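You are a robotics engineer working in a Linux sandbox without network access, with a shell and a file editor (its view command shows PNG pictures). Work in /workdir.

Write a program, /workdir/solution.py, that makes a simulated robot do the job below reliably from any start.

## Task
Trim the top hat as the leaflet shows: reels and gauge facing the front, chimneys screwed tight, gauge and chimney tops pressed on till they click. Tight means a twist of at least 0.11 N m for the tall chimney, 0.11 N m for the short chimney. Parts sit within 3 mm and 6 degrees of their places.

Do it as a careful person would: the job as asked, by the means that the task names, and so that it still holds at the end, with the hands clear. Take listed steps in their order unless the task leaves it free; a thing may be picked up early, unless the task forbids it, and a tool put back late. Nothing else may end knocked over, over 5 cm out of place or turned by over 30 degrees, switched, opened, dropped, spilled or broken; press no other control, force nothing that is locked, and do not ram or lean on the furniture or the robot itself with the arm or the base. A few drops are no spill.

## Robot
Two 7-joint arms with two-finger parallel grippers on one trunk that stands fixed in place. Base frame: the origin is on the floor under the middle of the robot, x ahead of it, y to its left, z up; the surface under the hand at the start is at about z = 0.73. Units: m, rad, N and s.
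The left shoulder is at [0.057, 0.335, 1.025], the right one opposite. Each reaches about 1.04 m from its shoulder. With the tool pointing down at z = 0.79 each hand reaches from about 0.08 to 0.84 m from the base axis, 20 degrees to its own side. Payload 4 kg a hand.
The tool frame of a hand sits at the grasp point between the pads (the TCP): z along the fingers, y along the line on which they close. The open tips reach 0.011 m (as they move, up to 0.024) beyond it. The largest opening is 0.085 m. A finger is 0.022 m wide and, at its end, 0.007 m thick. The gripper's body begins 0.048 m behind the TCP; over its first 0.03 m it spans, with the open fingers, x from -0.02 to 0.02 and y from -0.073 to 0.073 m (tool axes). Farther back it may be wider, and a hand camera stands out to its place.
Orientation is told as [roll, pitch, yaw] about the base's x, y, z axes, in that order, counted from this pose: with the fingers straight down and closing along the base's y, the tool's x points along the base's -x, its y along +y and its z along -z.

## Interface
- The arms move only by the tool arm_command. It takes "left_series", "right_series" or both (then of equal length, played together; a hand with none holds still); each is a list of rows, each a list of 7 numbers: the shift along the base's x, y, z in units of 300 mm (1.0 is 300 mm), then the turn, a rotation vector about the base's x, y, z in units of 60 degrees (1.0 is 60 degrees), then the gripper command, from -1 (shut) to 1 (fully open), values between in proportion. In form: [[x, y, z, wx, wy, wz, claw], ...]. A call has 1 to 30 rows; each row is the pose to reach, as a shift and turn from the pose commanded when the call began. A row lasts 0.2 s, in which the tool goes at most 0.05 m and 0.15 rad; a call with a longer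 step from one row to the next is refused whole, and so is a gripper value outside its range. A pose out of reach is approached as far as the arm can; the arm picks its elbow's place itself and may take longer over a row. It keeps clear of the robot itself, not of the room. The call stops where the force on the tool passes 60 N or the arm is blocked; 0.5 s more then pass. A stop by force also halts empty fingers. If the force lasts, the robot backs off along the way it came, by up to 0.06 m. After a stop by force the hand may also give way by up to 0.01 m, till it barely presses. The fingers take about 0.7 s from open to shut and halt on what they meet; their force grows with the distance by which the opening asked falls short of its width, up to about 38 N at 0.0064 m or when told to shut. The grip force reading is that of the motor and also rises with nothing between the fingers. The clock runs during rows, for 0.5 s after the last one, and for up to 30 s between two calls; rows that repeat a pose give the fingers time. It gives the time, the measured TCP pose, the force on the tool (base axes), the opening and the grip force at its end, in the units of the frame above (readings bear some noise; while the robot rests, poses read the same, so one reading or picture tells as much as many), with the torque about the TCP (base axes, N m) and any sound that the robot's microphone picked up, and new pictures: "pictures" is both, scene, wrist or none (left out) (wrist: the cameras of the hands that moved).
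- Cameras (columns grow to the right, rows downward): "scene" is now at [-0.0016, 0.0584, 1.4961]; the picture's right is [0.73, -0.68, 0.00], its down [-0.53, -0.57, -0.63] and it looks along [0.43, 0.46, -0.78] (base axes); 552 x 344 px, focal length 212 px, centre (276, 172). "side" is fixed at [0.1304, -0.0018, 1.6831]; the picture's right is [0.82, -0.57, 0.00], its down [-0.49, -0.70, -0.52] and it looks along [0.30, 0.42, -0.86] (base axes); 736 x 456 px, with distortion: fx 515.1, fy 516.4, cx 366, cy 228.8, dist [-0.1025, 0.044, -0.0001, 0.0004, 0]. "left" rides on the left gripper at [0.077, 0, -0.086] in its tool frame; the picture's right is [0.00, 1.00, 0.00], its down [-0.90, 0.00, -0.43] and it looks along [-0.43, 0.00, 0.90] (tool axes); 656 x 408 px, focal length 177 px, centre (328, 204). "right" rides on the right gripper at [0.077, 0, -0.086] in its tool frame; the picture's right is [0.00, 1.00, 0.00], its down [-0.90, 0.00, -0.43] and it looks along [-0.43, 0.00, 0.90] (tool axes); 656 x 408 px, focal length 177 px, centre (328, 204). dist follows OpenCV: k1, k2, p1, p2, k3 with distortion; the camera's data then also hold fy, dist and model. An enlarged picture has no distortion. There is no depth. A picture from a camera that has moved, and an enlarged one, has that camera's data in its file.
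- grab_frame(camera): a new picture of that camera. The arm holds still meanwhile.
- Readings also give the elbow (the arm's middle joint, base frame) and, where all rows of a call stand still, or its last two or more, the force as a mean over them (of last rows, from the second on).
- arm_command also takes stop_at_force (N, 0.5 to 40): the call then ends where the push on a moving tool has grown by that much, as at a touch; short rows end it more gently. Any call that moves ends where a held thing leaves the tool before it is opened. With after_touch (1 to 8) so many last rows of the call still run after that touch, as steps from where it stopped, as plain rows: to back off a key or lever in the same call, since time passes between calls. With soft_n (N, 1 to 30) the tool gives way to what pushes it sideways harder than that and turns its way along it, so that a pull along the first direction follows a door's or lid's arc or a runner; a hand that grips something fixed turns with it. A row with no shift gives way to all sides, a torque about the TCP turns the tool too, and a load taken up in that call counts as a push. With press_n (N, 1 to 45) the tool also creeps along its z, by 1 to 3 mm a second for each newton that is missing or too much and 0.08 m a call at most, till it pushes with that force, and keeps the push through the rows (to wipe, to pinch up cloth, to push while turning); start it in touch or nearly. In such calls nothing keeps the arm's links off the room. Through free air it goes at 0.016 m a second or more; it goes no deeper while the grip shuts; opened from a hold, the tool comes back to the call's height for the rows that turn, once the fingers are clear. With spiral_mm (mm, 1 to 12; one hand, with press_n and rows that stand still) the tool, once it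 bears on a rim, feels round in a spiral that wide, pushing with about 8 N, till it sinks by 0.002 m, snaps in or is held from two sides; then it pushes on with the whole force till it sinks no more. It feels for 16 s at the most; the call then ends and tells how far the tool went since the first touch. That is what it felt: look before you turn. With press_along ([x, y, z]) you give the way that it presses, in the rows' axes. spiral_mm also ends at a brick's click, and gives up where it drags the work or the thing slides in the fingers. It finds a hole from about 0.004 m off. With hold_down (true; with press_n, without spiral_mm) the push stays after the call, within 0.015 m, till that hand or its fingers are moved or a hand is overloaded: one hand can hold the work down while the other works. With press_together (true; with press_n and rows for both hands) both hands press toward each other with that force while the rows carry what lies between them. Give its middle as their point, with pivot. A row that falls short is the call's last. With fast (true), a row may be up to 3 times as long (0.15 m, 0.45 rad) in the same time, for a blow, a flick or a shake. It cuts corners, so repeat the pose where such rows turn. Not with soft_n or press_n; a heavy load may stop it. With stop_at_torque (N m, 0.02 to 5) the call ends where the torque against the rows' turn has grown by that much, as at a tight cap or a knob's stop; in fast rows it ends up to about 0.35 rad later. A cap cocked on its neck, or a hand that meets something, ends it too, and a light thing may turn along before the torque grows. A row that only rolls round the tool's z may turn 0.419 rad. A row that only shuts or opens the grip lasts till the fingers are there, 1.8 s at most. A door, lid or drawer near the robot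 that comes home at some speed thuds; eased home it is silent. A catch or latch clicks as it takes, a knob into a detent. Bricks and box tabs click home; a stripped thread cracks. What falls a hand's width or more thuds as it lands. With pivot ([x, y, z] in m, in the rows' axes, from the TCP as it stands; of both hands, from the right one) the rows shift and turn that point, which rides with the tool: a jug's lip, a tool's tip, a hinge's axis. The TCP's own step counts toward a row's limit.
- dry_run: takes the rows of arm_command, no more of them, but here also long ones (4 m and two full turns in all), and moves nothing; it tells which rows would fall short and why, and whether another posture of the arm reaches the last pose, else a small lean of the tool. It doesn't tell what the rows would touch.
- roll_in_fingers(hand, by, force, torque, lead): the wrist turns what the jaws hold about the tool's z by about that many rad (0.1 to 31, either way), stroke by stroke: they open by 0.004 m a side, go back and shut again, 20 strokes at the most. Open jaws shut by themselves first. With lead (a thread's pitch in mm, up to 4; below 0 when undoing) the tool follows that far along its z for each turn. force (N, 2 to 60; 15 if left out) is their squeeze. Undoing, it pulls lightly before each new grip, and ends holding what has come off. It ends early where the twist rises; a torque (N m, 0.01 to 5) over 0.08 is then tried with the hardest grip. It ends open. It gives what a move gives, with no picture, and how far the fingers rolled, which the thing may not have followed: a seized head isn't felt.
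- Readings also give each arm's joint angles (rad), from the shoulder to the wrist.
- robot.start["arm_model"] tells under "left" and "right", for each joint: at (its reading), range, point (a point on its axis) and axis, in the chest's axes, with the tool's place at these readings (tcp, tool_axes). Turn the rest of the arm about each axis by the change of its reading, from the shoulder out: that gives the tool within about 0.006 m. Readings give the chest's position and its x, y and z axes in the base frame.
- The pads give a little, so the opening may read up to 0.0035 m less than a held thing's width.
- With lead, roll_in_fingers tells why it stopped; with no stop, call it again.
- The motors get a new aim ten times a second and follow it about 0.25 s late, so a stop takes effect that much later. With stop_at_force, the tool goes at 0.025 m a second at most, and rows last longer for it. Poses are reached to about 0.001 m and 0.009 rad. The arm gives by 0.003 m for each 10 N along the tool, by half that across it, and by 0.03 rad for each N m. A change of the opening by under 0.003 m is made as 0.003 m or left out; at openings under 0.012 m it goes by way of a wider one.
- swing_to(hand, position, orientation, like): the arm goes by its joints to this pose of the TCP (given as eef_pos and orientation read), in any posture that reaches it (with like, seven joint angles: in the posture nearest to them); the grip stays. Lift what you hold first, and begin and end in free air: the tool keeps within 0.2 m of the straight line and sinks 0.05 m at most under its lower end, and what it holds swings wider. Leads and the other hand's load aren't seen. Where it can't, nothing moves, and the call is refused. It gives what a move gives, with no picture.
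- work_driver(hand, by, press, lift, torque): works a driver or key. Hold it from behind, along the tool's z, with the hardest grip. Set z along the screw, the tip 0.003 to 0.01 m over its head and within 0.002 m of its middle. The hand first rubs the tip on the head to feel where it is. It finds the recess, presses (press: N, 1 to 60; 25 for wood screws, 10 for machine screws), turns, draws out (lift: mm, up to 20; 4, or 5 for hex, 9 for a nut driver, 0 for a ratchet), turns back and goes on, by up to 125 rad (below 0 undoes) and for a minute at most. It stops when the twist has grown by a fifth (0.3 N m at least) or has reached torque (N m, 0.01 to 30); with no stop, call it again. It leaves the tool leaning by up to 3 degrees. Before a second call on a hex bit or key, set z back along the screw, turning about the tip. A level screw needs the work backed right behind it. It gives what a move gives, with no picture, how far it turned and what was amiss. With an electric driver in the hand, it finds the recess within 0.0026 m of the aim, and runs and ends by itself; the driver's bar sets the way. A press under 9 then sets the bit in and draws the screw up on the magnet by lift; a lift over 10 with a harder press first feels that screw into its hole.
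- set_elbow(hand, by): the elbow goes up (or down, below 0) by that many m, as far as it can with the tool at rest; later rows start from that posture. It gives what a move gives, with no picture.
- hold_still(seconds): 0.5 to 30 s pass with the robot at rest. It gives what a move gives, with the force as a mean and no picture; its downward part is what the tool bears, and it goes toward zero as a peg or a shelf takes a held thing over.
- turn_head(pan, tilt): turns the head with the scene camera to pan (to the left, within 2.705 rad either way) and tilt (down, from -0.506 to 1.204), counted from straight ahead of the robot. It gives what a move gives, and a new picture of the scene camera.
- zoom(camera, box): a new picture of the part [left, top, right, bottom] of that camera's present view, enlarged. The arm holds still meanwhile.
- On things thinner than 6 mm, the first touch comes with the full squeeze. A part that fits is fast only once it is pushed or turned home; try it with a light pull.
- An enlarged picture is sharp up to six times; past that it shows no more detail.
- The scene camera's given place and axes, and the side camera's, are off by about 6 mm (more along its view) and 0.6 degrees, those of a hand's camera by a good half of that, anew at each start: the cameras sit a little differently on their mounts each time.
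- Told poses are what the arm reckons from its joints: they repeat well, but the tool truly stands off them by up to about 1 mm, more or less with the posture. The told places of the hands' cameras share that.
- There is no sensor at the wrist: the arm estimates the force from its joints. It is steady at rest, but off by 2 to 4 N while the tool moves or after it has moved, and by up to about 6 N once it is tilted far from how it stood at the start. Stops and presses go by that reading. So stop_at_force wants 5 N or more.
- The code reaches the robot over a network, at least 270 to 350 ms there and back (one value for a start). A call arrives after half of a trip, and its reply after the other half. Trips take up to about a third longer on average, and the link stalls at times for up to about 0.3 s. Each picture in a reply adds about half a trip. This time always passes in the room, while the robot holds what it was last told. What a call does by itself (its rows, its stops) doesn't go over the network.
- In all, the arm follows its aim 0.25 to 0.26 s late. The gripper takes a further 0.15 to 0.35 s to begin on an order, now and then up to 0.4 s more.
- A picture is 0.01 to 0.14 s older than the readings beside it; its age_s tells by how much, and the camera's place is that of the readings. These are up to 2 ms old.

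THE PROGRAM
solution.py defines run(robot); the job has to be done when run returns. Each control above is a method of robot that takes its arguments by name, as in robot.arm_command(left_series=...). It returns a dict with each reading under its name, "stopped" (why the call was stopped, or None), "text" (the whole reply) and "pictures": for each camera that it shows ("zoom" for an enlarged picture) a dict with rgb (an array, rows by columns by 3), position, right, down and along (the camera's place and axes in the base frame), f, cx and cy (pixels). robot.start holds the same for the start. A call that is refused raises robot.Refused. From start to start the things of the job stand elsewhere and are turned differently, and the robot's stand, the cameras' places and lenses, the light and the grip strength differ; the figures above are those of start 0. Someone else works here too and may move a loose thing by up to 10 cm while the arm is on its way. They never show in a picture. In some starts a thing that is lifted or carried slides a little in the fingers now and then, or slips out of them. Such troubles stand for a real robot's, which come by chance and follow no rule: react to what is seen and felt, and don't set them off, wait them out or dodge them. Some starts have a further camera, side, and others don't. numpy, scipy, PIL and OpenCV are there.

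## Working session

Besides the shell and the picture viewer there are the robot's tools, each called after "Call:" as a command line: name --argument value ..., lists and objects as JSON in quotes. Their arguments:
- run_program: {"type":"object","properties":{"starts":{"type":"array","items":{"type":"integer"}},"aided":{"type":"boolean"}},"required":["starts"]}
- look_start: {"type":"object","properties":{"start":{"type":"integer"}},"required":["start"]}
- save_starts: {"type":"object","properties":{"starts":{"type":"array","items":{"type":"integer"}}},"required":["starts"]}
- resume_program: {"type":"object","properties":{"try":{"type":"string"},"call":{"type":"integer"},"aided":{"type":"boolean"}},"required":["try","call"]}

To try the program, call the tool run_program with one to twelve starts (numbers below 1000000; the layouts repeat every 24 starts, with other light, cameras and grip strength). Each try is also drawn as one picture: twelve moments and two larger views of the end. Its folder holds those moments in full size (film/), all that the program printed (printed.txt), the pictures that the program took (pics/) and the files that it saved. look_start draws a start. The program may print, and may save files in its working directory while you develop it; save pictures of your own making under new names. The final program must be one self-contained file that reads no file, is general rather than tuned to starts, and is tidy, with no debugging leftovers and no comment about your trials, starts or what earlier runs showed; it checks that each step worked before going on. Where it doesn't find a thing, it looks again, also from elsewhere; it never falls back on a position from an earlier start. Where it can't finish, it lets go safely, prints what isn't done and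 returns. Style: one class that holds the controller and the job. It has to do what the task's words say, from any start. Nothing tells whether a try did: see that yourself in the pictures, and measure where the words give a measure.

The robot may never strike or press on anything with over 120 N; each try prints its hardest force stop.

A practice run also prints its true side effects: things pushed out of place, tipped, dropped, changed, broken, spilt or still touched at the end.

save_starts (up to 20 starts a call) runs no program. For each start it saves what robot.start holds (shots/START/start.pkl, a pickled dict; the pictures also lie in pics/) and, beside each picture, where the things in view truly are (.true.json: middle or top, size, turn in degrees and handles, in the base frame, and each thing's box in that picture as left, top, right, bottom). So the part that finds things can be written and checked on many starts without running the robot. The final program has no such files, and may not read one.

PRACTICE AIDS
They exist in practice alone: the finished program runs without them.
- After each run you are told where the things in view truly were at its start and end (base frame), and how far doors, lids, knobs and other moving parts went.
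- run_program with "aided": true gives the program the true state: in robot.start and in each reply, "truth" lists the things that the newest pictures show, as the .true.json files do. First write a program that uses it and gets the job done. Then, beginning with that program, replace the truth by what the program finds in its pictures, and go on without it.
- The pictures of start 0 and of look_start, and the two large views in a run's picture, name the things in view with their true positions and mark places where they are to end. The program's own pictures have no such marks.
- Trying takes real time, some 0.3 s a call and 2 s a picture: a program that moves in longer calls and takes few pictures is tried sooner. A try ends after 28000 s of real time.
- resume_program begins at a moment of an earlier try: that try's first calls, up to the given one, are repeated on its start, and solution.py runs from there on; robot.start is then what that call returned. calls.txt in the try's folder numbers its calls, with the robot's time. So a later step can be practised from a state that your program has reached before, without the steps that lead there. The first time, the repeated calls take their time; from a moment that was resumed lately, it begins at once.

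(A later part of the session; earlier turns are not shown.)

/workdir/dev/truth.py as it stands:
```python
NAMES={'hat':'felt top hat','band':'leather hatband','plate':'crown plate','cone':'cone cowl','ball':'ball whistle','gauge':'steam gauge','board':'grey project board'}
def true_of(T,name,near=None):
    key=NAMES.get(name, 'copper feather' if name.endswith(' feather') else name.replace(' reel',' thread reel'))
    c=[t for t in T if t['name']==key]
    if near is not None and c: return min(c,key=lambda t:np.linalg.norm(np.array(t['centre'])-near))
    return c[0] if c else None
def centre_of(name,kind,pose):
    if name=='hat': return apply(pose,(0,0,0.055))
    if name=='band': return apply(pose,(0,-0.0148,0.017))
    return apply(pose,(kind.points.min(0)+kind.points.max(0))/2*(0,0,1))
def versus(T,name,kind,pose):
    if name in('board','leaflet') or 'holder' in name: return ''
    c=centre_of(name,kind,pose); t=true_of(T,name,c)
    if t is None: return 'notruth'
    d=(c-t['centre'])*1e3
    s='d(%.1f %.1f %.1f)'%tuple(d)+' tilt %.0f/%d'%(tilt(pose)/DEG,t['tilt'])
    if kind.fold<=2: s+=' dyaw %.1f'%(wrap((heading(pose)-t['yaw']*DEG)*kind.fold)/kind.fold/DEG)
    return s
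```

```bash
cd /workdir; sed -n 760,969p src/s7_job.py; cat src/s3_kit.py
```

```text
    def wind(self, axis, grasp, first, last, lead=0.0):
        """Swings the tool clockwise round an axis from one angle to another; returns the axis, sunk by the lead."""
        path = [raised(axis, -lead * (angle - first)) @ turn(-Z * angle) @ grasp
                for angle in np.linspace(first, last, int(abs(last - first) / 0.1) + 2)]
        self.play(paced(path, 0.2, 0.66))
        return raised(axis, -lead * (last - first))

    def screw(self, name):
        """Runs a chimney down in long strokes, then nips it till it is so tight that the hat turns with it."""
        thing = self.things[name]
        hand, grasp, width, sweep = self.strokes(name)
        if not self.take_hold(name, hand, grasp, width):
            return
        axis, angle, headings = thing.pose, 0.0, []
        thing.pose = self.where(LEAFLET[name])
        run_down = (axis - thing.pose)[2, 3] / LEAD
        count = int(np.ceil(run_down / sweep - 0.01))
        for stroke, by in enumerate([run_down / max(count, 1)] * count + [NIP] * 30, 1):
            if angle + by > sweep + DEG:
                self.grip(width + 2 * GAP)
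                self.wind(axis, grasp, angle, 0)
                self.mind_elbow(angle / 2)
                self.grip(0)
                angle = 0.0
            axis, angle = self.wind(axis, grasp, angle, angle + by, LEAD), angle + by
            if stroke >= count:
                self.locate("plate", self.look_at("plate", 0.05), 0.006, 20 * DEG, axis[:3, 3])
                headings.append(heading(self.things["hat"].pose))
                if wrap(headings[-3:][0] - headings[-1]) > NIP / 2:
                    self.tight.append(name)
                    break
        self.let_go(width, self.standoff(thing.shape, grasp))
        self.locate("plate", self.look_at("plate", 0.05), 0.008, 10 * DEG, axis[:3, 3])
        if name not in self.tight:
            raise Trouble(f"the {name} doesn't get tight")

    def working_pose(self):
        """The hat's pose nearest to its home at which the places that are still empty are in reach."""
        hat, loose = self.things["hat"].pose, self.solids("board", *self.on_hat)
        places = [place for name, place in LEAFLET.items() if name not in self.on_hat]
        way = unit((SHOULDERS[self.nearest_hand(hat[:3, 3])] - hat[:3, 3]) * (1, 1, 0))
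        brim = skin(HAT.solids[:1], 0.01)

        def burden(length, yaw):
            pose = shift(way * length) @ self.home @ at(0, 0, 0, yaw)
            step, others = pose @ inverse(hat), self.solids(*self.on_hat)
            others += placed([solid for name in self.on_hat for solid in
                              placed(self.things[name].shape.solids, self.things[name].pose)], step)
            if length and clearance(apply(pose, brim), loose) < 5 * MM:
                return np.inf, pose
            worst = max(self.easiest(place.shape, step @ self.where(place), place.entry, others) for place in places)
            return worst + 40 * length + yaw / 12, pose

        return min(itertools.starmap(burden, itertools.product((0, 0.025), (0, 12, 24))), key=lambda pair: pair[0])[1]

    def easiest(self, kind, pose, entry, others):
        """The least that it costs to hold a part at a pose."""
        cost = np.min([self.ease(hand, kind, pose, entry) for hand in self.calibrated], 0)
        least = np.inf
        for k, twin in zip(*np.unravel_index(np.argsort(cost, None), cost.shape)):
            if cost[k, twin] >= least:
                break
            tool = pose @ kind.grasps[k, twin]
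            least = min(least, cost[k, twin] + self.crowding(kind, pose, entry, tool, kind.widths[k], others))
        return least

    def hat_is_at(self, pose):
        move, spin = difference(self.things["hat"].pose, pose)
        return np.linalg.norm(move) < 0.012 and np.linalg.norm(spin) < 6 * DEG

    def slide_hat(self, pose, name):
        """Slides the hat to a pose by one of the parts that are fast on it."""
        if self.hat_is_at(pose):
            return
        thing, others = self.things[name], self.solids(name)
        kind, step = thing.shape, pose @ inverse(self.things["hat"].pose)
        cost = np.array([self.ease(hand, kind, thing.pose, 0) + self.ease(hand, kind, step @ thing.pose, 0)
                         for hand in self.calibrated])
        for hand, k, twin in zip(*np.unravel_index(np.argsort(cost, None), cost.shape)):
            grasp, width = kind.grasps[k, twin], kind.widths[k]
            if np.isinf(cost[hand, k, twin]):
                raise Trouble("no way to slide the hat")
            if self.crowding(kind, thing.pose, 0, thing.pose @ grasp, width, others) < 0.5:
                break
        self.drag(name, Record(hand=self.calibrated[hand], grasp=grasp, width=width), step @ thing.pose, "plate")

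    # ------------------------------------------------------------ the job

    def put_away(self):
        """Sets down whatever is still held, where there is room."""
        held = self.held
        thing = self.things[held.name]
        for place in sorted(self.stops(held.name), key=lambda place: tilt(place.pose)):
            try:
                goal = self.goal(place, self.tool())
            except Trouble:
                continue
            self.put(place, goal)
            thing.pose, thing.entry = self.where(place), place.entry
            break
        self.let_go(held.width, self.standoff(thing.shape, inverse(held.pose)))

    def seek(self, name):
        """Looks for a lost part; if it was last seen over its place, it may have dropped onto that."""
        place = LEAFLET[name]
        if name in self.last_seen and np.linalg.norm(self.last_seen[name][:2] - self.where(place)[:2, 3]) < 0.04:
            self.note(name, place.shape, self.where(place), place.entry)
            with contextlib.suppress(Trouble):
                self.check(name)
        if name not in self.things:
            self.survey([name])
        if name not in self.things:
            raise Impasse(f"the {name} is nowhere to be seen")

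    def bring(self, name):
        """Makes one move with a part: to its place, or to a stop on the way there."""
        if name not in self.things:
            return self.seek(name)
        move = self.plan(name)
        if move.place.carrier == "board" and not self.things[name].shape.lifts.all():
            return self.drag(name, move, self.where(move.place), name)
        if not self.pick(name, move):
            return
        self.put(move.place, move.goal)
        thing, grasp = self.things[name], inverse(self.held.pose)
        thing.pose, thing.entry = self.where(move.place), move.place.entry
        self.let_go(move.width, self.standoff(thing.shape, grasp))
        if move.place is LEAFLET[name]:
            self.check(name)

    def persist(self, step, done, tries):
        """Repeats a step till it is done, recovering from what goes wrong unless that keeps coming back."""
        troubles = []
        for _ in range(tries):
            if done():
                return
            try:
                if self.held:
                    self.put_away()
                step()
            except Trouble as trouble:
                troubles.append(str(trouble))
                if isinstance(trouble, Impasse) or troubles.count(str(trouble)) > 3:
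                    raise
        if not done():
            raise Trouble(troubles[-1] if troubles else "a step took too many tries")

    def get_ready(self):
        self.find_hat()
        for hand in sorted(SHOULDERS, key=lambda hand: hand != self.hand):
            if hand == self.hand or np.linalg.norm(self.things["hat"].pose[:2, 3] - SHOULDERS[hand][:2]) < 0.87:
                self.use(hand)
                self.calibrate()
            if "leaflet" not in self.things:
                self.find_card()
        self.things["board"].pose = self.things["hat"].pose
        self.survey(list(LEAFLET))

    def fit(self, name):
        """Brings a part to its place and makes it fast."""
        joint = LEAFLET[name].joint
        self.persist(lambda: self.bring(name), lambda: name in self.on_hat, 20)
        if joint == "screw":
            self.persist(lambda: self.screw(name), lambda: name in self.tight, 3)
        if joint == "click":
            self.persist(lambda: self.press(name), lambda: self.snapped, 3)
        self.done.append(name)

    def shift_hat(self, pose, name):
        with contextlib.suppress(Trouble):
            self.persist(lambda: self.slide_hat(pose, name), lambda: self.hat_is_at(pose), 3)

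    def turn_hat_back(self):
        """Gives the hat its first heading by the short chimney, but only the way that tightens that."""
        hat, chimney = self.things["hat"].pose, self.things["short chimney"].pose
        angle = min(wrap(heading(self.home) - heading(hat)), 0)
        self.shift_hat(turn(Z * angle, chimney[:3, 3]) @ hat, "short chimney")

    def trim(self):
        self.get_ready()
        for name in LEAFLET:
            self.fit(name)
            if name == "plate":
                self.home = self.things["hat"].pose
            if name == "tall chimney":
                self.shift_hat(self.working_pose(), "plate")
        self.turn_hat_back()

    def withdraw(self):
        """Sets down what is held and takes the hand clear of the hat."""
        with contextlib.suppress(Trouble):
            if self.held:
                self.put_away()
        with contextlib.suppress(Trouble):
            if self.hand:
                self.park()

    def run(self):
        try:
            self.trim()
        except Trouble as trouble:
            print(f"Stopped: {trouble}.")
        self.withdraw()
        undone = [name for name in LEAFLET if name not in self.done]
        print("Not done: " + ", ".join(undone) + "." if undone else "The hat is trimmed.")


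def run(robot):
    HatTrimmer(robot).run()
# ---------------------------------------------------------------- the kit (mm and degrees)

TABLE, BOARD_TOP = 0.730, 0.739
UPRIGHT = turn(X * 90 * DEG)
PEGS = [polar(114, angle) for angle in (-142, -116, -90, -64, -38)]
TUBES = [polar(102, angle) for angle in (38, 142)]
STUDS = [at(34, 15.7), at(-34, 15.7)]
BOSS = at(0, -22)
PAD_SPOTS = [(0, 4, 0.0), (0, 8, 0.05), (0, 12, 0.15), (0, 16, 0.4), (0, 19, 0.8), (6, 20, 1.5), (-6, 20, 1.5)]
PAD_EDGES = [(5.5, 16.5, 0.0), (-5.5, 16.5, 0.0)]


def handle(frame, width, pitches, azimuths=(0,), cost=0.0, spots=PAD_SPOTS):
    """Ways to pinch a part across `width`: (tool pose in the part's frame, width, cost) for each."""
    return [(frame @ at(0, 0, 0, azimuth) @ turn(Y * pitch * DEG) @ at(0, 0, 0, flip) @ FINGERS_DOWN
             @ at(-across, 0, -deep), width * MM, cost + extra)
            for azimuth, pitch, flip, (across, deep, extra) in itertools.product(azimuths, pitches, (0, 180), spots)]


def shape(solids, holds=(), fold=1, rests=((0, 0),), mark=(0, 0, 0), holder=None, drags=()):
    """A kind of thing.

    fold: how many turns about its axis look alike; rests: (tilt, roll) of the ways it lies on a table;
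    mark: its most striking spot; holder: the stand in which it is kept upright;
    drags: further holds that are too weak to lift it by.
    """
    lifts, holds = np.arange(len(holds) + len(drags)) < len(holds), [*holds, *drags]
    points = skin(solids, 6 * MM) if max(solid.size for solid in solids) < 0.12 else np.zeros((1, 3))
    twins = np.array([at(0, 0, 0, 360 * k / fold) for k in range(fold)])
    lying = [turn(Y * tipped * DEG) @ turn(Z * roll * DEG) @ at(*-np.array(mark)) for tipped, roll in rests]
    return Record(solids=solids, points=points, fold=fold, twins=twins, holder=holder, mark=np.array(mark) * MM,
                  rests=[raised(rest, -apply(rest, points)[:, 2].min()) for rest in lying],
                  grasps=np.array([twins @ hold[0] for hold in holds]), lifts=lifts,
                  widths=np.array([hold[1] for hold in holds]), costs=np.array([hold[2] for hold in holds]))


def chimney(height):
    flange = height - 12.2
    solids = [rod(13.75, 0, 16.7, "brass"), rod(10.75, 16.7, flange, "copper", rims="none"),
              rod(13, flange, flange + 3, "copper"), rod(4.8, flange + 3, height, "copper")]
    holds = handle(at(0, 0, 11), 27.5, ANY_PITCH) + handle(at(0, 0, flange), 26, ANY_PITCH, cost=1.0)
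    return shape(solids, holds, 24, [(0, 0), (90.8, 0)], (0, 0, height * 0.4))


ANY_PITCH, STEEP, FLATTER, ANY_SIDE = range(0, 136, 15), range(0, 51, 10), range(0, 61, 10), range(0, 360, 15)
TAB = [(-21, -9.5), (-21, 9.5)] + [9.5 * polar(1, angle)[:2, 0] for angle in range(-90, 91, 30)]
BLADE = [(side * half, z) for side in (-1, 1)
         for half, z in ((2, 43), (9, 53), (13, 72), (12.5, 90), (8.5, 108), (0, 122))]

BOARD = shape([box((-430, 430), (-165, 165), (-9, 0), "wood"), box((-900, 900), (-200, 700), (-60, -9))])
CARD = shape([box((-210, 210), (0, 305), (-1.5, 0), "paper", at(0, 0, 1) @ turn(X * 60 * DEG)),
              box((-210, 210), (0, 193), (0, 2), "paper")])
HAT = shape([rod(140, 0, 4, None), rod(89.5, 4, 90, "felt", top=85, rims="top"), rod(82, 90, 91.5, None),
             *(rod(4, 91.5, 109.2, "brass", frame=stud, rims="none") for stud in STUDS),
             *(rod(4, 109.2, 110, "brass", top=3.2, frame=stud, rims="top") for stud in STUDS)])
BAND = shape([rod(93, 0, 34, "leather", bore=90), *(rod(2.7, 2.5, 28, "brass", frame=peg) for peg in PEGS),
              *(slab(TAB, 0, 2.5, "brass", peg) for peg in PEGS),
              *(rod(7.3, 0, 34, "brass", bore=5.4, frame=tube) for tube in TUBES)],
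             [hold for angle in (-129, -103, -77, -51) for pitch in (15, 20, 25, 30, 40, 50, 58) for hold in
              handle(polar(111, angle, 15), 56.7, [pitch], spots=[(0, 8.2 + pitch / 8.5, 0.3 * (pitch < 20))])],
             drags=[hold for angle in range(-165, 180, 15) for hold in
                    handle(polar(91.5, angle, 26) @ at(0, 0, 0, 90), 3, FLATTER, (0, 180), 1.0, PAD_EDGES)]
             + [hold for tube in TUBES for hold in
                handle(raised(tube, 22 * MM), 14.6, FLATTER[2:], (-10, 0, 10), 1.5, PAD_EDGES)])
PLATE = shape([box((-52, 52), (-38, 38), (0, 4), "brass"), rod(10, 4, 19, "brass", bore=5.5, frame=BOSS),
               *(rod(5, 4, 4.1, "hole", frame=at(x, 20), rims="top") for x in (-34, 34))],
              handle(raised(BOSS, 14 * MM), 20, STEEP, ANY_SIDE, spots=PAD_SPOTS[3:]), mark=(0, -22, 12))
REEL = shape([rod(13.9, 0, 2, "wood", bore=3.3), rod(13.2, 2, 34, "thread", rims="none"),
              rod(13.9, 34, 36, "wood", bore=3.3)],
             handle(at(0, 0, 18), 27.5, ANY_PITCH), 24, [(0, 0), (90, 0)], (0, 0, 18))
SHORT, TALL = chimney(46), chimney(68)
CONE = shape([rod(9, 0, 12.5, "brass"), rod(17, 12.5, 13.8, "brass"), rod(17, 13.8, 24, "brass", top=1.5, rims="none")],
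             handle(at(0, 0, 13), 34, range(0, 166, 15)), 24, [(0, 0), (57, 0), (144, 0)], (0, 0, 12))
BALL = shape([rod(9, 0, 10, "steel"), sphere(11, 15.5, "steel")],
             handle(at(0, 0, 15), 22, ANY_PITCH), 24, [(0, 0), (85, 0)], (0, 0, 13))
DIAL = at(0, 0, 41) @ UPRIGHT
LOW_HOLDER, HIGH_HOLDER = (shape([rod(11, 0, height, "wood", bore=4.5)], fold=24) for height in (12, 22))
GAUGE = shape([rod(4, 0, 16, "brass"), rod(6.5, 16, 23, "brass"), rod(19, -5.7, 5.7, "brass", frame=DIAL, rims="none"),
               rod(17.7, -7, 7, "brass", frame=DIAL)],
              handle(at(0, 0, 41), 14, FLATTER, (0, 180)) + handle(at(0, 0, 41), 38, ANY_PITCH, (90, 270), 2.6)
              + [hold for angle in (-60, -40, -20, 20, 40, 60) for hold in
                 handle(at(0, 0, 41) @ turn(Y * angle * DEG), 38, (60, 75, 90, 105, 120), (90, 270), 3.1, PAD_SPOTS[3:5])],
              rests=[(90, 90), (90, -90)], mark=(0, 0, 38), holder=LOW_HOLDER)
FEATHER = shape([rod(3.8, 0, 28, "brass"), rod(7, 28, 39, "brass"), rod(7, 39, 43, "brass", top=2, rims="none"),
                 slab(BLADE, -1.2, 1.2, "copper", UPRIGHT)],
                handle(at(0, 0, 103), 2.4, range(0, 61, 10), spots=PAD_SPOTS[:4])
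                + handle(at(0, 0, 33.5), 14, (45, 60, 75, 90), (90,), 2.0),
                2, [(90, 90)], (0, 0, 34), HIGH_HOLDER)


def seat(kind, carrier, pose, entry, joint=None):
    """A part's place on its carrier, how far it slides on (mm) and how it is made fast."""
    return Record(shape=kind, carrier=carrier, pose=pose, entry=entry * MM, joint=joint)


COLOURS = ("red", "yellow", "green", "blue", "purple")
LEAFLET = {
    "band": seat(BAND, "hat", at(0, 0, 4), 88),
    **{colour + " reel": seat(REEL, "band", raised(peg, 2.5 * MM), 25.5) for colour, peg in zip(COLOURS, PEGS)},
    "plate": seat(PLATE, "hat", at(0, -4.3, 91.5), 18.5),
    "short chimney": seat(SHORT, "hat", raised(STUDS[0], 95.5 * MM), 14.5, "screw"),
    "tall chimney": seat(TALL, "hat", raised(STUDS[1], 95.5 * MM), 14.5, "screw"),
    "cone": seat(CONE, "tall chimney", at(0, 0, 58.5), 9.5, "click"),
    "ball": seat(BALL, "short chimney", at(0, 0, 36.5), 9.5, "click"),
    "gauge": seat(GAUGE, "plate", raised(BOSS, 4 * MM), 15, "click"),
    "right feather": seat(FEATHER, "band", TUBES[0] @ at(0, 0, 6, 90), 28),
    "left feather": seat(FEATHER, "band", TUBES[1] @ at(0, 0, 6, 90), 28),
}
KIT = {**{name: place.shape for name, place in LEAFLET.items()},
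       "gauge holder": LOW_HOLDER, "first feather holder": HIGH_HOLDER, "second feather holder": HIGH_HOLDER}
```

```bash
cd /workdir; ls runs/042_start73 | head -20; grep -n -i "nip\|wind\|screw" runs/042_start73/log.txt | head -50 | cut -c1-200; cat dev/build.sh; wc -l dev/log.py dev/truth.py 2>/dev/null; ls dev | tr '\n' ' '
```

```text
calls.txt
film
film.png
log.txt
pics
printed.txt
solution.py
state_106_2887.pkl
state_119_3205.pkl
state_134_3449.pkl
state_149_3720.pkl
state_164_4052.pkl
state_181_4381.pkl
state_279_6577.pkl
state_299_6955.pkl
state_314_7262.pkl
state_373_8825.pkl
state_382_8995.pkl
state_398_9287.pkl
state_406_9410.pkl
105:[181|438] SCREW short chimney
140:[279|658]   screwed False lean 0 TRUE in hat [ 34  16 117] foot 94 yaw 39 tilt 0 hat -101.0
141:[279|658] SCREW short chimney
150:[299|696]   screwed True lean 0 TRUE in hat [ 33  16 117] foot 94 yaw 38 tilt 0 hat -114.0
161:[314|726] SCREW tall chimney
178:[373|882]   screwed True lean 0 TRUE in hat [-34  16 128] foot 94 yaw -106 tilt 0 hat -125.0
#!/bin/sh
cd /workdir; cat src/s*.py > solution.py
if [ $# -gt 0 ]; then cat dev/truth.py dev/log.py >> solution.py; for f in "$@"; do [ "$f" = log ] || cat dev/$f.py >> solution.py; done; fi
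python3 -c "compile(open('solution.py').read(),'s','exec')"
  128 dev/log.py
   18 dev/truth.py
  146 total
L.sh a.png b.png build.sh bundle.py c1.py c10.py c11.py c12.py c13.py c14.py c2.py c20.py c21.py c22.py c23.py c24.py c25.py c26.py c3.py c30.py c31.py c32.py c33.py c34.py c35.py c36.py c37.py c38.py c4.py c40.py c41.py c42.py c43.py c44.py c45.py c46.py c47.py c48.py c49.py c5.py c50.py c51.py c52.py c53.py c54.py c55.py c56.py c57.py c58.py c59.py c6.py c60.py c61.py c7.py c8.py c9.py devbase.py e1.py e2.py e3.py ed.py h1.py h2.py h3.py h3.sh h4.py h5.py h6.py h7.py lib.py lib0.py log.py m1.py mkstate.py mock.py p1_geom.py p2_solid.py p3_motion.py p4_see.py p6.pkl pairs.pkl r1.py r1.sh sheet.py t1.py t2.py t3.py t4.py t5.py t6.py t7.py t8.py t9.py tcommon.py truth.py util.py viz.py x1.py x2.py x3.py x4.py x5.py x6.py x7.py x8.py x9.py 
```

```bash
cd /workdir; sed -n 105,150p runs/042_start73/log.txt | cut -c1-150; cat dev/log.py; sed -n 200,215p runs/042_start73/calls.txt | cut -c1-400
```

```text
[181|438] SCREW short chimney
[185|451]   locate v69 short chimney True 0.71 0.71 0.70 moved [ 2.9 -2.7  0. ] 0.1 err d(0.6 0.2 0.4) tilt 0/0
[210|540]   locate v70 plate True 0.59 0.59 0.61 moved [-0.6  1.3  0. ] -0.4 err d(-0.3 0.4 0.0) tilt 0/0 dyaw 0.7 yaws [-90.0, 104.0, -90.0]
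[212|543]   locate v71 plate True 0.59 0.59 0.59 moved [ 0.2 -0.2  0. ] -1.3 err d(-0.1 0.2 0.0) tilt 0/0 dyaw 0.4 yaws [-91.0, 98.0, -90.0]
[214|547]   locate v72 plate True 0.61 0.61 0.65 moved [ 0.3 -0.2  0. ] 0.0 err d(-0.8 0.9 0.0) tilt 0/0 dyaw 0.5 yaws [-91.0, 98.0, -90.0]
[219|560]   locate v73 plate True 0.61 0.61 0.75 moved [ 0.3 -2.2  0. ] -0.5 err d(0.5 -0.3 0.0) tilt 0/0 dyaw 1.0 yaws [-92.0, 96.0, -90.0]
[221|562]   locate v74 plate True 0.63 0.63 0.76 moved [-0.1  1.1  0. ] -0.9 err d(0.4 -0.2 0.0) tilt 0/0 dyaw 0.1 yaws [-93.0, 90.0, -90.0]
[223|565]   locate v75 plate True 0.61 0.60 0.65 moved [ 0.1 -0.6  0. ] 0.7 err d(-0.5 -0.8 0.0) tilt 0/0 dyaw 1.8 yaws [-93.0, 89.0, -90.0]
[225|568]   locate v76 plate True 0.55 0.55 0.58 moved [ 0.5 -0.4 -0. ] -0.2 err d(-0.0 -1.2 0.0) tilt 0/0 dyaw 1.7 yaws [-93.0, 89.0, -90.0]
[227|571]   locate v77 plate True 0.66 0.66 0.70 moved [-2.4  0.6  0. ] -1.0 err d(-1.5 0.4 0.0) tilt 0/0 dyaw 0.7 yaws [-93.0, 83.0, -90.0]
[229|574]   locate v78 plate True 0.62 0.62 0.62 moved [-1.2  0.8  0. ] -0.3 err d(-1.7 0.2 0.0) tilt 0/0 dyaw 0.4 yaws [-93.0, 71.0, -90.0]
[231|577]   locate v79 plate True 0.57 0.57 0.58 moved [-0.5  0.4  0. ] 0.1 err d(-2.2 -0.4 0.0) tilt 0/0 dyaw 0.5 yaws [-93.0, 59.0, -90.0]
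[233|580]   locate v80 plate True 0.50 0.49 0.51 moved [0.5 1.  0. ] 0.1 err d(-2.6 0.6 0.0) tilt 0/0 dyaw 0.6 yaws [-93.0, 48.0, -90.0]
[235|584]   locate v81 plate True 0.52 0.52 0.53 moved [1.1 3.5 0. ] -2.1 err d(-2.5 1.1 0.0) tilt 0/0 dyaw 0.4 yaws [-96.0, 43.0, -90.0]
[237|587]   locate v82 plate True 0.59 0.60 0.54 moved [0.4 0.3 0. ] -0.4 err d(-2.2 1.4 0.0) tilt 0/0 dyaw 1.0 yaws [-96.0, 42.0, -90.0]
[239|590]   locate v83 plate True 0.61 0.61 0.54 moved [ 0.6 -1.   0. ] -0.7 err d(-2.6 1.3 0.0) tilt 0/0 dyaw 0.3 yaws [-96.0, 42.0, -90.0]
[241|593]   locate v84 plate True 0.59 0.59 0.54 moved [1.7 2.8 0. ] -1.0 err d(-1.9 2.1 0.0) tilt 0/0 dyaw 1.3 yaws [-98.0, 40.0, -90.0]
[243|596]   locate v85 plate True 0.58 0.58 0.45 moved [1.5 0.1 0. ] -1.0 err d(-2.3 2.3 0.0) tilt 0/0 dyaw 0.3 yaws [-98.0, 40.0, -90.0]
[245|600]   locate v86 plate True 0.58 0.58 0.46 moved [0.6 0.3 0. ] -0.0 err d(-1.8 2.6 0.0) tilt 0/0 dyaw 0.3 yaws [-98.0, 40.0, -90.0]
[247|603]   locate v87 plate True 0.56 0.56 0.40 moved [ 0.8 -0.   0. ] 0.3 err d(-1.9 2.6 0.0) tilt 0/0 dyaw 0.6 yaws [-98.0, 35.0, -90.0]
[249|606]   locate v88 plate True 0.53 0.53 0.31 moved [ 0.6 -0.   0. ] 0.2 err d(-2.3 2.6 0.0) tilt 0/0 dyaw 0.8 yaws [-98.0, 35.0, -90.0]
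[251|609]   locate v89 plate True 0.57 0.57 0.46 moved [ 0.8 -0.5  0. ] 0.0 err d(-1.5 3.0 0.0) tilt 0/0 dyaw 0.8 yaws [-98.0, 35.0, -90.0]
[256|622]   locate v90 plate True 0.57 0.57 0.75 moved [ 0.4 -3.4  0. ] -1.4 err d(-0.1 -0.4 0.0) tilt 0/0 dyaw 1.3 yaws [-100.0, 27.0, -90.0]
[258|625]   locate v91 plate True 0.55 0.55 0.77 moved [ 0.2 -0.   0. ] -0.4 err d(0.1 -0.4 0.0) tilt 0/0 dyaw 1.0 yaws [-100.0, 14.0, -90.0]
[260|628]   locate v92 plate True 0.63 0.63 0.75 moved [ 0.1 -0.   0. ] 0.2 err d(0.3 -0.5 0.0) tilt 0/0 dyaw 0.2 yaws [-100.0, 2.0, -90.0]
[262|631]   locate v93 plate True 0.62 0.62 0.62 moved [0.6 0.1 0. ] 1.2 err d(-0.1 -0.3 0.0) tilt 0/0 dyaw 1.4 yaws [-100.0, -10.0, -90.0]
[264|634]   locate v94 plate True 0.60 0.57 0.68 moved [-0.3 -0.4  0. ] -0.4 err d(-1.4 0.3 0.0) tilt 0/0 dyaw 1.0 yaws [-99.0, -22.0, -90.0]
[266|637]   locate v95 plate True 0.61 0.61 0.63 moved [ 0.2 -0.4  0. ] 0.1 err d(-1.2 -0.1 0.0) tilt 0/0 dyaw 0.1 yaws [-99.0, -35.0, -90.0]
[268|640]   locate v96 plate True 0.54 0.55 0.65 moved [ 1.5 -0.5  0. ] -0.1 err d(-0.7 0.4 0.0) tilt 0/0 dyaw -0.0 yaws [-100.0, -47.0, -90.0]
[270|644]   locate v97 plate True 0.53 0.52 0.67 moved [ 0.1 -0.2  0. ] -0.0 err d(-0.6 0.2 0.0) tilt 0/0 dyaw 1.0 yaws [-100.0, -58.0, -90.0]
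[272|647]   locate v98 plate True 0.48 0.52 0.50 moved [-1.4  0.2  0. ] -1.4 err d(-2.1 0.4 0.0) tilt 0/0 dyaw -0.5 yaws [-100.0, -62.0, -90.0]
[274|650]   locate v99 plate True 0.55 0.55 0.53 moved [ 0.3 -0.4  0. ] -0.6 err d(-1.7 1.0 0.0) tilt 0/0 dyaw -1.0 yaws [-101.0, -63.0, -90.0]
[276|653]   locate v100 plate True 0.55 0.55 0.50 moved [ 0.4 -0.1  0. ] 0.0 err d(-1.4 0.9 0.0) tilt 0/0 dyaw -1.0 yaws [-101.0, -63.0, -90.0]
[279|658]   locate v101 plate True 0.56 0.56 0.65 moved [ 0.7 -0.1  0. ] 0.5 err d(-1.7 0.9 0.0) tilt 0/0 dyaw -0.5 yaws [-101.0, -62.0, -90.0]
[279|658] TROUBLE the short chimney doesn't get tight
[279|658]   screwed False lean 0 TRUE in hat [ 34  16 117] foot 94 yaw 39 tilt 0 hat -101.0
[279|658] SCREW short chimney
[281|664]   locate v102 short chimney True 0.67 0.67 0.70 moved [ 1.1 -0.6  0. ] 1.1 err d(0.2 0.2 1.5) tilt 0/0
[286|673]   locate v103 plate True 0.59 0.59 0.70 moved [ 1.3 -1.   0. ] -0.5 err d(-0.0 -0.0 0.0) tilt 0/0 dyaw 0.2 yaws [-101.0, -63.0, -90.0]
[288|676]   locate v104 plate True 0.63 0.63 0.74 moved [-0.1 -0.1  0. ] -0.7 err d(-0.1 -0.2 0.0) tilt 0/0 dyaw 0.5 yaws [-102.0, -63.0, -90.0]
[290|679]   locate v105 plate True 0.62 0.62 0.71 moved [-0.3  0.1  0. ] -0.2 err d(-0.4 -0.1 0.0) tilt 0/0 dyaw 0.2 yaws [-102.0, -64.0, -90.0]
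[292|682]   locate v106 plate True 0.64 0.64 0.71 moved [ 0.2 -0.4  0. ] 0.2 err d(-0.2 -0.5 1.0) tilt 0/0 dyaw 0.5 yaws [-102.0, -63.0, -90.0]
[294|686]   locate v107 plate True 0.59 0.59 0.75 moved [-0.9  2.6  0. ] -3.5 err d(-2.1 0.2 0.0) tilt 0/0 dyaw -0.0 yaws [-105.0, -67.0, -90.0]
[296|690]   locate v108 plate True 0.65 0.64 0.66 moved [ 6.5 -0.2  0. ] -8.8 err d(-1.6 1.0 0.0) tilt 0/0 dyaw 0.2 yaws [-114.0, -76.0, -90.0]
[299|696]   locate v109 plate True 0.60 0.60 0.70 moved [ 1.  -0.1  0. ] -0.4 err d(-0.6 -0.2 0.0) tilt 0/0 dyaw -0.2 yaws [-114.0, -76.0, -90.0]
[299|696]   screwed True lean 0 TRUE in hat [ 33  16 117] foot 94 yaw 38 tilt 0 hat -114.0


# ================================================================ dev logging
import pickle, time, re
def pack(view):
    d={k:v for k,v in vars(view).items() if k in('camera','f','centre','screens')}
    d['png']=cv2.imencode('.png',view.rgb)[1]; return d
class Dev(HatTrimmer):
    def __init__(s,robot):
        super().__init__(robot); s.T=list(robot.start.get('truth') or []); s.n=0; s.ncall=0; s.fresh=[]; s.t0=time.time()
    def say(s,*a): print('[%d|%.0f]'%(s.ncall,s.reply['time']),*a,file=open('log.txt','a'))
    def call(s,name,**a):
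        s.ncall+=1; r=super().call(name,**a)
        if r.get('truth') is not None and name in('zoom','grab_frame'):
            s.fresh=list(r['truth']); names={t['name'] for t in s.fresh}
            s.T=s.fresh+[t for t in s.T if t['name'] not in names or ('feather' in t['name'] and not any(np.linalg.norm(np.subtract(t['centre'],o['centre']))<.02 for o in s.fresh))]
        extra=[l for l in r['text'].split('\n') if re.search('heard|reach',l,re.I)]
        if name=='swing_to': s.say('swing',s.hand,np.round(r[s.hand+'_joint angles'],2),'psi %.0f'%(s.swivel()/DEG))
        if r.get('stopped') or extra:
            s.say('   ',name,'stopped:',r.get('stopped'),'F',np.round(r.get(s.hand+'_wrist_force',0),1),extra or '')
        return r
    def picture(s,points,margin):
        v=super().picture(points,margin); s.n+=1
        pickle.dump(dict(view=pack(v),tool=s.tool(),hand=s.hand,width=s.width(),mount=s.mount[s.hand],truth=s.fresh,allT=s.T,call=s.ncall,
             by=[f.name for f in __import__('traceback').extract_stack()][::-1][1:6],on_hat=list(s.on_hat),
             things={k:(t.pose,t.entry) for k,t in s.things.items()},held=s.held and dict(vars(s.held))),open('v%03d.pkl'%s.n,'wb'))
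        return v
    def vs(s,name):
        t=s.things.get(name); return versus(s.T,name,t.shape,t.pose) if t and s.T else ''
    def calibrate(s):
        m=s.mount[s.hand]; super().calibrate(); d,w=difference(m,s.mount[s.hand])
        s.say('calibrated',s.hand,s.calibrated,np.round(d*1e3,1),np.round(w/DEG,2),s.vs('hat'))
    def find_hat(s):
        super().find_hat(); s.say('hat',s.vs('hat'))
    def locate(s,name,view,*a,**k):
        n0=len(SHARES); before=s.things[name].pose; ok=super().locate(name,view,*a,**k); d,w=difference(before,s.things[name].pose)
        s.say('  locate v%d'%s.n,name,ok,*['%.2f'%x for x in SHARES[n0:]],'moved',np.round(d*1e3,1),'%.1f'%(w[2]/DEG),'err',s.vs(name),*(['yaws',[t and t['yaw'] for t in (true_of(s.fresh,n) for n in('hat','short chimney','tall chimney'))]] if len(a)>2 else [])); return ok
    def home_in(s,place,view):
        sp=s.where(place)[:3,3]; r=super().home_in(place,view); s.say('  home_in',r,'%.2f'%SHARES[-1],np.round((s.where(place)[:3,3]-sp)*1e3,1)); return r
    def look_in_hand(s):
        n0=s.n; h=s.held; before=h.pose; ref=not h.imprint; super().look_in_hand(); k=s.things[h.name].shape; m=shift(k.mark); P=s.tool()@h.pose
        c=centre_of(h.name,k,P); t=true_of(s.fresh,h.name,c)
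        s.say('  %s v%d'%('BLIND' if n0==s.n else 'ref' if ref else 'inhand',s.n),'' if before is h.pose else 'SLID %s'%np.round(np.r_[difference(before@m,h.pose@m)][[0,2,4]]/(MM,MM,DEG),1),t and 'true-est tool %s tilt %d/%.0f'%(np.round((t['centre']-c)@s.tool()[:3,:3]*1e3,1),t['tilt'],tilt(P)/DEG))
    def plan(s,name):
        t0=time.time(); m=super().plan(name); lean=lambda T:np.arccos(min(1,-T[2,2]))/DEG; P=s.things[name].pose@m.grasp
        s.say('PLAN',name,m.hand,'lean %.0f/%.0f'%(lean(P),lean(m.goal)),'w %.1f'%(m.width*1e3),'' if m.place is LEAFLET[name] else '(stop)','%.1fs'%(time.time()-t0)); return m
    def grip(s,opening):
        w=super().grip(opening)
        if not opening and not getattr(s,'tw',0): s.say('  grip %.1f'%(w*1e3))
        return w
    def put(s,place,goal):
        super().put(place,goal); s.say('  put: above goal',np.round((s.tool()@s.held.pose-s.where(place))[:3,3]*1e3,1))
    def seating(s,name):
        r=super().seating(name); s.say('  seating v%d'%s.n,name,r[1],*['%.2f'%x for x in SHARES[-3:]],s.seated(name)); return r
    def seated(s,name):
        h=true_of(s.T,'hat'); 
        if h is None or name not in s.things: return ''
        H=flat_pose(*h['centre'][:2],BOARD_TOP,h['yaw']*DEG); t=true_of(s.T,name,s.things[name].pose[:3,3])
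        return t and 'TRUE in hat %s foot %.0f yaw %.0f tilt %d'%(np.round(apply(inverse(H),t['centre'])*1e3).astype(int),(t['foot_top_z'][0]-BOARD_TOP)*1e3,wrap((t['yaw']-h['yaw'])*DEG)/DEG,t['tilt'])
    def press(s,name):
        s.save(); s.say('PRESS',name)
        try: super().press(name)
        finally: s.say('  pressed lean %.0f'%(np.arccos(min(1,-s.tool()[2,2]))/DEG),s.snapped)
    def save(s):
        d={k:v for k,v in vars(s).items() if k not in('robot','reply','things','mistakes','t0','lens')}
        d['things']={k:(t.pose,t.entry) for k,t in s.things.items()}; d['lens']={h:{k:v for k,v in l.items() if k!='truth'} for h,l in s.lens.items()}
        d['where_']=list(s.reply['left_eef_pos'])+list(s.reply['right_eef_pos']); pickle.dump(d,open('state_%d_%d.pkl'%(s.ncall,s.reply['time']*10),'wb'))
    def bring(s,name): s.tw=[]; s.save(); s.say('BRING',name); super().bring(name)
    def screw(s,name):
        s.save(); s.say('SCREW',name); s.tw=[0]
        try: super().screw(name)
        finally: s.say('  screwed',name in s.tight,'lean %.0f'%(np.arccos(min(1,-s.tool()[2,2]))/DEG),s.seated(name),'hat',true_of(s.T,'hat') and true_of(s.T,'hat')['yaw'])
    def drag(s,name,move,pose,mark): super().drag(name,move,pose,mark); s.say('  dragged',name,s.vs(name),'to goal',np.round(np.r_[difference(s.things[name].pose,pose)][[0,1,5]]/(MM,MM,DEG),1))
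    def slide_hat(s,pose,name): s.save(); s.say('SLIDE',name); super().slide_hat(pose,name); s.say('  hat',s.vs('hat'))
    def fit(s,name):
        if name not in s.done: super().fit(name)
    def get_ready(s):
        if 'board' not in s.things: super().get_ready()
    def find_card(s):
        super().find_card(); r=inverse(s.things['hat'].pose)@s.things['leaflet'].pose; s.say('card v%d %.2f'%(s.n,LAST[0]),np.round(r[:2,3]*1e3),'%.1f'%(heading(r)/DEG))
    def look_over(s,spots,eyes,height,margin):
        n=s.n; r=super().look_over(spots,eyes,height,margin); s.say('round' if height>0.27 else 'close',n+1,s.n,s.hand,np.round(apply(inverse(s.things['board'].pose),spots[0])*1e3)[:2],s.missing()[:5]); return r
    def accept(s,views,sight,least):
        old=set(s.things); super().accept(views,sight,least)
        for k in s.things:
            if k not in old: s.things[k].share=max(x[0] for x in sight if x[2] is s.things[k].pose)
    def survey(s,names):
        try: HatTrimmer.survey(s,names)
        finally:
            ok=[]
            for k,v in s.things.items():
                if k in names:
                    c=centre_of(k,v.shape,v.pose); t=true_of(s.T,k,c); sh=getattr(v,'share',0)
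                    if t is None or np.linalg.norm(c-t['centre'])>0.003 or abs(tilt(v.pose)/DEG-t['tilt'])>4 or (v.shape.fold<=2 and abs(wrap((heading(v.pose)-t['yaw']*DEG)*v.shape.fold))>12*DEG): s.say('  found',k,s.vs(k),'%.2f'%sh)
                    else: ok.append('%s %.2f'%(k[:3]+k[-1],sh))
            s.say('  ok',*ok,'missing',s.missing())
_init=Trouble.__init__
def _loud(self,*a):
    _init(self,*a)
    if DEV and a[0]!='too many tries':
        DEV[0].say('TROUBLE',*a); COUNT[0]+=1
        if COUNT[0]>PATIENCE: raise Quit(a[0])
class Quit(Exception): pass
COUNT=[0]; PATIENCE=7; RESUME=None
def restored(robot,path,cls=None):
    s=object.__new__(cls or Dev); d=pickle.load(open(path,'rb')); kinds={**KIT,'hat':HAT,'board':BOARD,'leaflet':CARD}
    d.setdefault('snapped',False); d.setdefault('done',[n for n in d['on_hat'][1:] if not LEAFLET[n].joint or n in d['tight']])
    vars(s).update(d); s.things={k:Record(shape=kinds[k],pose=p,entry=e) for k,(p,e) in d['things'].items()}
    s.robot,s.reply,s.mistakes,s.t0=robot,robot.start,[],time.time(); return s
Trouble.__init__=_loud; DEV=[]
LAST=[0]; SHARES=[]
_fit_edges=fit_edges
def fit_edges(*a,**k):
    r=_fit_edges(*a,**k); LAST[0]=r[1]; SHARES.append(r[1]); return r
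def state_for(robot):
    import glob,os
    now=robot.start['time']; T=[t for t in robot.start.get('truth') or [] if t['name']=='felt top hat']
    F=[f for f in glob.glob('/workdir/runs/*/state_*_*.pkl') if abs(int(f[:-4].split('_')[-1])-now*10)<8]
    def score(f):
        d=pickle.load(open(f,'rb'))
        if 'where_' in d: return (np.linalg.norm(np.subtract(d['where_'],robot.start['left_eef_pos']+robot.start['right_eef_pos']))>0.002,-os.path.getmtime(f))
        return (0.5+(T and np.linalg.norm(d['things']['hat'][0][:2,3]-T[0]['centre'][:2])>0.01),-os.path.getmtime(f))
    f=min(F,key=score); print('resumed from',f,now); return restored(robot,f)
def run(robot):
    DEV.append(state_for(robot) if robot.start['time']>1 else Dev(robot))
    try: DEV[0].run()
    except (Trouble,Quit) as e: print('FAILED',e)
    print('real %.0f s, sim %.0f s, pictures %d'%(time.time()-DEV[0].t0,DEV[0].reply['time'],DEV[0].n))
200 504.1 s arm_command
201 510.1 s arm_command
202 511.7 s arm_command
203 517.8 s arm_command
204 519.2 s arm_command
205 525.2 s arm_command
206 526.6 s arm_command
207 532.6 s arm_command
208 534.1 s arm_command
209 540.1 s arm_command
210 540.5 s zoom
211 543.4 s arm_command
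212 543.8 s zoom
213 546.8 s arm_command
214 547.0 s zoom
215 549.9 s arm_command
```

```bash
cd /workdir; grep -l -i "twist" runs/*/log.txt runs/*/printed.txt 2>/dev/null | tr '\n' ' '; echo; grep -h -i "twist" runs/0[0-3]*/log.txt runs/0[0-3]*/printed.txt 2>/dev/null | cut -c1-260 | head -40; cat src/s1_geom.py | sed -n 1,93p
```

```text
runs/032_start0/log.txt runs/032_start1/log.txt runs/033_start0/log.txt runs/035_start2/log.txt runs/037_start2/log.txt runs/039_start32/log.txt runs/039_start35/log.txt runs/040_start29/log.txt runs/040_start34/log.txt runs/040_start35/log.txt runs/041_start52/log.txt runs/041_start53/log.txt runs/041_start54/log.txt runs/041_start59/log.txt runs/009_start6/printed.txt runs/028_start7/printed.txt runs/033_start0/printed.txt runs/035_start2/printed.txt 
[263|541]   twists 0.58:0.01 1.17:-0.02 1.75:0.01 2.33:-0.03 2.92:0.01 2.96:0.05 3.00:0.07 3.04:0.07 3.08:0.04 3.12:0.13 3.17:0.01 3.21:-0.12 3.25:-0.01 3.29:0.01 3.33:-0.07 3.37:0.03 3.42:0.09 3.46:0.06 3.50:-0.02 3.54:0.21 3.58:0.09 3.62:-0.08 3.67:-0.02 3.7
[273|560]   twists 3.79:0.30 lean 0 TRUE in hat [ 33.4  16.7 118. ] foot 95 yaw -50 tilt 0 hat -101.0
[283|579]   twists 3.83:-0.01 lean 0 TRUE in hat [ 33.3  16.3 118. ] foot 95 yaw -65 tilt 0 hat -102.0
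[281|610]   twists 0.58:0.07 1.17:-0.01 1.75:-0.05 2.33:0.01 2.92:0.02 2.96:-0.05 3.00:-0.03 3.04:0.10 3.08:0.05 3.12:-0.18 3.17:0.03 3.21:-0.09 3.25:0.11 3.29:0.12 3.33:0.02 3.37:-0.08 3.42:0.06 3.46:0.28 3.50:0.30 lean 0 TRUE in hat [ 34.   16.7 118. ] foot 
[374|821]   twists 0.58:0.04 1.17:0.03 1.75:-0.11 2.33:0.01 2.92:-0.00 2.96:-0.02 3.00:-0.05 3.04:0.12 3.08:-0.01 3.12:-0.05 3.17:0.14 3.21:0.09 3.25:-0.07 3.29:-0.06 3.33:0.06 3.37:-0.13 3.42:0.02 3.46:0.28 lean 0 TRUE in hat [-34.6  16.1 128. ] foot 94 yaw -
[165|432]     roll_in_fingers stopped: the twist at the wrist rose to the torque asked for F [-0.3 -0.1  1.1] 
[167|444]     roll_in_fingers stopped: the twist at the wrist rose to the torque asked for F [0.2 0.1 0.4] 
[169|457]     roll_in_fingers stopped: the twist at the wrist rose to the torque asked for F [-0.7 -0.4  0.4] 
[171|470]     roll_in_fingers stopped: the twist at the wrist rose to the torque asked for F [ 0.3  0.4 -0.1] 
[173|482]     roll_in_fingers stopped: the twist at the wrist rose to the torque asked for F [-0.6 -0.6  0.2] 
[175|495]     roll_in_fingers stopped: the twist at the wrist rose to the torque asked for F [-0.1 -0.6 -0.2] 
[177|508]     roll_in_fingers stopped: the twist at the wrist rose to the torque asked for F [ 0.7 -0.6  0.7] 
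[250|522]     roll_in_fingers stopped: the twist at the wrist rose to the torque asked for F [-0.5 -0.5  1.3] 
[253|536]     roll_in_fingers stopped: the twist at the wrist rose to the torque asked for F [-0.9 -1.5  1.4] 
[256|550]     roll_in_fingers stopped: the twist at the wrist rose to the torque asked for F [-0.4 -1.2 -1.4] 
[231|505]   twists 0 0.30 0.31 0.31 0.31 0.04! lean 15 TRUE in hat [ 34.1  16.  118. ] foot 95 yaw 11 tilt 0 hat -137.0
[315|714]   twists 0 0.31 0.31 0.31 0.31 0.04! lean 15 TRUE in hat [-34.1  15.9 129. ] foot 95 yaw 15 tilt 0 hat -138.0
[278|628]   twists 0 0.31 0.30 0.04! lean 15 TRUE in hat [ 34  16 118] foot 95 yaw -162 tilt 0 hat -139.0
[346|792]   twists 0 0.00! lean 30 TRUE in hat [-35  16 129] foot 95 yaw 73 tilt 0 hat -142.0
[222|561]   twists 0 0.61 0.33! lean 0 TRUE in hat [ 34  16 118] foot 95 yaw 46 tilt 0 hat -91.0
[274|726]   twists 0 0.61 0.61 0.04! lean 0 TRUE in hat [-35  16 129] foot 95 yaw 22 tilt 0 hat -92.0
roll t 292.9 wall 708 p [0.4655, 0.465, 0.8632] err [0. 0. 0.] [0. 0. 0.] F [0.7, 0.0, 0.1] M [-0.12, 0.22, -0.22] w 0.0408 ff 0.2 j3,7 -0.62 1.974 spin 2.39 | the twist at the wrist rose to the torque asked for fingers rolled: 0.035 strokes: 2 stopped: the tw
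roll 0.12 hat -98.0 [0.405, 0.554, 0.794] chim 174.0 0.867 yaw -96.1 z 0.8627 F [1.6, -1.4, -1.1] Mz 0.02 w 0.0422 0.0 ['stopped: the twist at the wrist rose to the torque asked for'] the twist at the wrist rose to the torque asked for
['fingers rolled: 0.035', 'strokes: 2', 'stopped: the twist at the wrist rose to the torque asked for']
roll 0.20 hat -98.0 [0.406, 0.555, 0.794] chim 174.0 0.867 yaw -97.0 z 0.8634 F [0.3, -1.3, 0.7] Mz -0.04 w 0.041 0.0 ['stopped: the twist at the wrist rose to the torque asked for'] the twist at the wrist rose to the torque asked for
['fingers rolled: 0.0', 'strokes: 2', 'stopped: the twist at the wrist rose to the torque asked for']
roll 14.00 0.05 t432 hat -91.0 [0.45, 0.498, 0.794] 0 rel 31.0 0.857 | yaw -52.2 roll -0.3 [0.4658 0.4645 0.8621] j7 0.95 F [-0.3, -0.1, 1.1] Mz 0.08 0.0 [4.904, 4, 'the twist at the wrist rose to the torque asked for']
roll 3.00 0.08 t444 hat -91.0 [0.45, 0.498, 0.794] 0 rel 21.0 0.857 | yaw -57.0 roll -0.1 [0.4659 0.4645 0.8621] j7 1.02 F [0.2, 0.1, 0.4] Mz 0.26 0.0 [0.035, 2, 'the twist at the wrist rose to the torque asked for']
roll 3.00 0.11 t457 hat -91.0 [0.451, 0.497, 0.794] 0 rel 14.0 0.857 | yaw -59.8 roll 0.0 [0.466  0.464  0.8621] j7 1.06 F [-0.7, -0.4, 0.4] Mz 0.1 0.1 [0.035, 2, 'the twist at the wrist rose to the torque asked for']
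roll 3.00 0.14 t470 hat -91.0 [0.452, 0.496, 0.794] 0 rel 13.0 0.857 | yaw -60.9 roll -0.1 [0.4668 0.463  0.8621] j7 1.07 F [0.3, 0.4, -0.1] Mz 0.16 0.1 [0.0, 2, 'the twist at the wrist rose to the torque asked for']
roll 3.00 0.17 t482 hat -91.0 [0.453, 0.495, 0.794] 0 rel 12.0 0.857 | yaw -61.5 roll 0.0 [0.4674 0.462  0.8622] j7 1.08 F [-0.6, -0.6, 0.2] Mz 0.07 0.0 [0.017, 2, 'the twist at the wrist rose to the torque asked for']
roll 3.00 0.20 t495 hat -95.0 [0.454, 0.495, 0.794] 0 rel 15.0 0.857 | yaw -62.5 roll -0.0 [0.4671 0.4609 0.8624] j7 1.10 F [-0.1, -0.6, -0.2] Mz -0.08 0.0 [0.017, 2, 'the twist at the wrist rose to the torque asked for']
roll 3.00 0.25 t508 hat -95.0 [0.456, 0.494, 0.794] 0 rel 13.0 0.857 | yaw -65.0 roll 0.0 [0.4674 0.4602 0.8623] j7 1.13 F [0.7, -0.6, 0.7] Mz -0.01 0.1 [0.017, 2, 'the twist at the wrist rose to the torque asked for']
roll 0.30 0.14 t522 hat -136.0 [0.742, 0.103, 0.794] 0 rel 24.0 0.857 | yaw -22.0 roll 0.3 [0.7243 0.0704 0.8644] j7 -0.18 F [-0.5, -0.5, 1.3] Mz 0.1 0.2 [0.035, 2, 'the twist at the wrist rose to the torque asked for']
roll 0.30 0.14 t536 hat -136.0 [0.742, 0.103, 0.794] 0 rel 24.0 0.857 | yaw -22.4 roll -0.3 [0.7244 0.0695 0.8644] j7 -0.18 F [-0.9, -1.5, 1.4] Mz -0.04 0.1 [0.017, 2, 'the twist at the wrist rose to the torque asked for']
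roll 0.30 0.14 t550 hat -136.0 [0.741, 0.102, 0.794] 0 rel 31.0 0.857 | yaw -14.2 roll 1.3 [0.7249 0.0684 0.8647] j7 -0.30 F [-0.4, -1.2, -1.4] Mz 0.2 0.1 [0.035, 2, 'the twist at the wrist rose to the torque asked for']
"""Trims the top hat as its leaflet shows, with two arms and their hand cameras."""
import contextlib
import functools
import itertools
from types import SimpleNamespace as Record

import cv2
import numpy as np
from scipy.spatial.transform import Rotation

MM = 1e-3
DEG = np.pi / 180
X, Y, Z = np.eye(3)
FINGERS_DOWN = np.diag([-1.0, 1.0, -1.0, 1.0])


# ---------------------------------------------------------------- rigid motions (4 x 4 matrices)

def shift(*vector):
    pose = np.eye(4)
    pose[:3, 3] = np.ravel(vector)
    return pose


def turn(rotvec, about=(0, 0, 0)):
    pose = np.eye(4)
    pose[:3, :3] = Rotation.from_rotvec(rotvec).as_matrix()
    pose[:3, 3] = about - pose[:3, :3] @ about
    return pose


def inverse(pose):
    return np.linalg.inv(pose)


def apply(pose, points):
    return np.asarray(points) @ pose[:3, :3].T + pose[:3, 3]


def unit(vector):
    return vector / (np.linalg.norm(vector, axis=-1, keepdims=True) + 1e-12)


def wrap(angle):
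    return (angle + np.pi) % (2 * np.pi) - np.pi


def heading(pose):
    return np.arctan2(pose[1, 0], pose[0, 0])


def tilt(pose):
    return np.arccos(np.clip(pose[2, 2], -1, 1))


def flat_pose(x, y, z, yaw=0.0):
    return shift(x, y, z) @ turn(Z * yaw)


def levelled(pose, height):
    return flat_pose(*pose[:2, 3], height, heading(pose))


def difference(start, end):
    """Shift and rotation vector, in the base's axes, that lead from one pose to another."""
    return end[:3, 3] - start[:3, 3], Rotation.from_matrix(end[:3, :3] @ start[:3, :3].T).as_rotvec()


def nudge(pose, step):
    """The pose shifted by step[:3] and turned about its own origin by step[3:]."""
    return shift(step[:3]) @ turn(step[3:], pose[:3, 3]) @ pose


def between(start, end, share):
    return nudge(start, np.concatenate(difference(start, end)) * share)


def line(start, end):
    """Poses from start to end, at most 15 mm and 0.1 rad apart."""
    move, spin = difference(start, end)
    count = int(max(np.linalg.norm(move) / 0.015, np.linalg.norm(spin) / 0.1)) + 2
    return [between(start, end, share) for share in np.linspace(0, 1, count)]


def raised(pose, height):
    return shift(0, 0, height) @ pose


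def backed(pose, length):
    """A tool pose drawn back along its fingers."""
    return pose @ shift(0, 0, -length)
```

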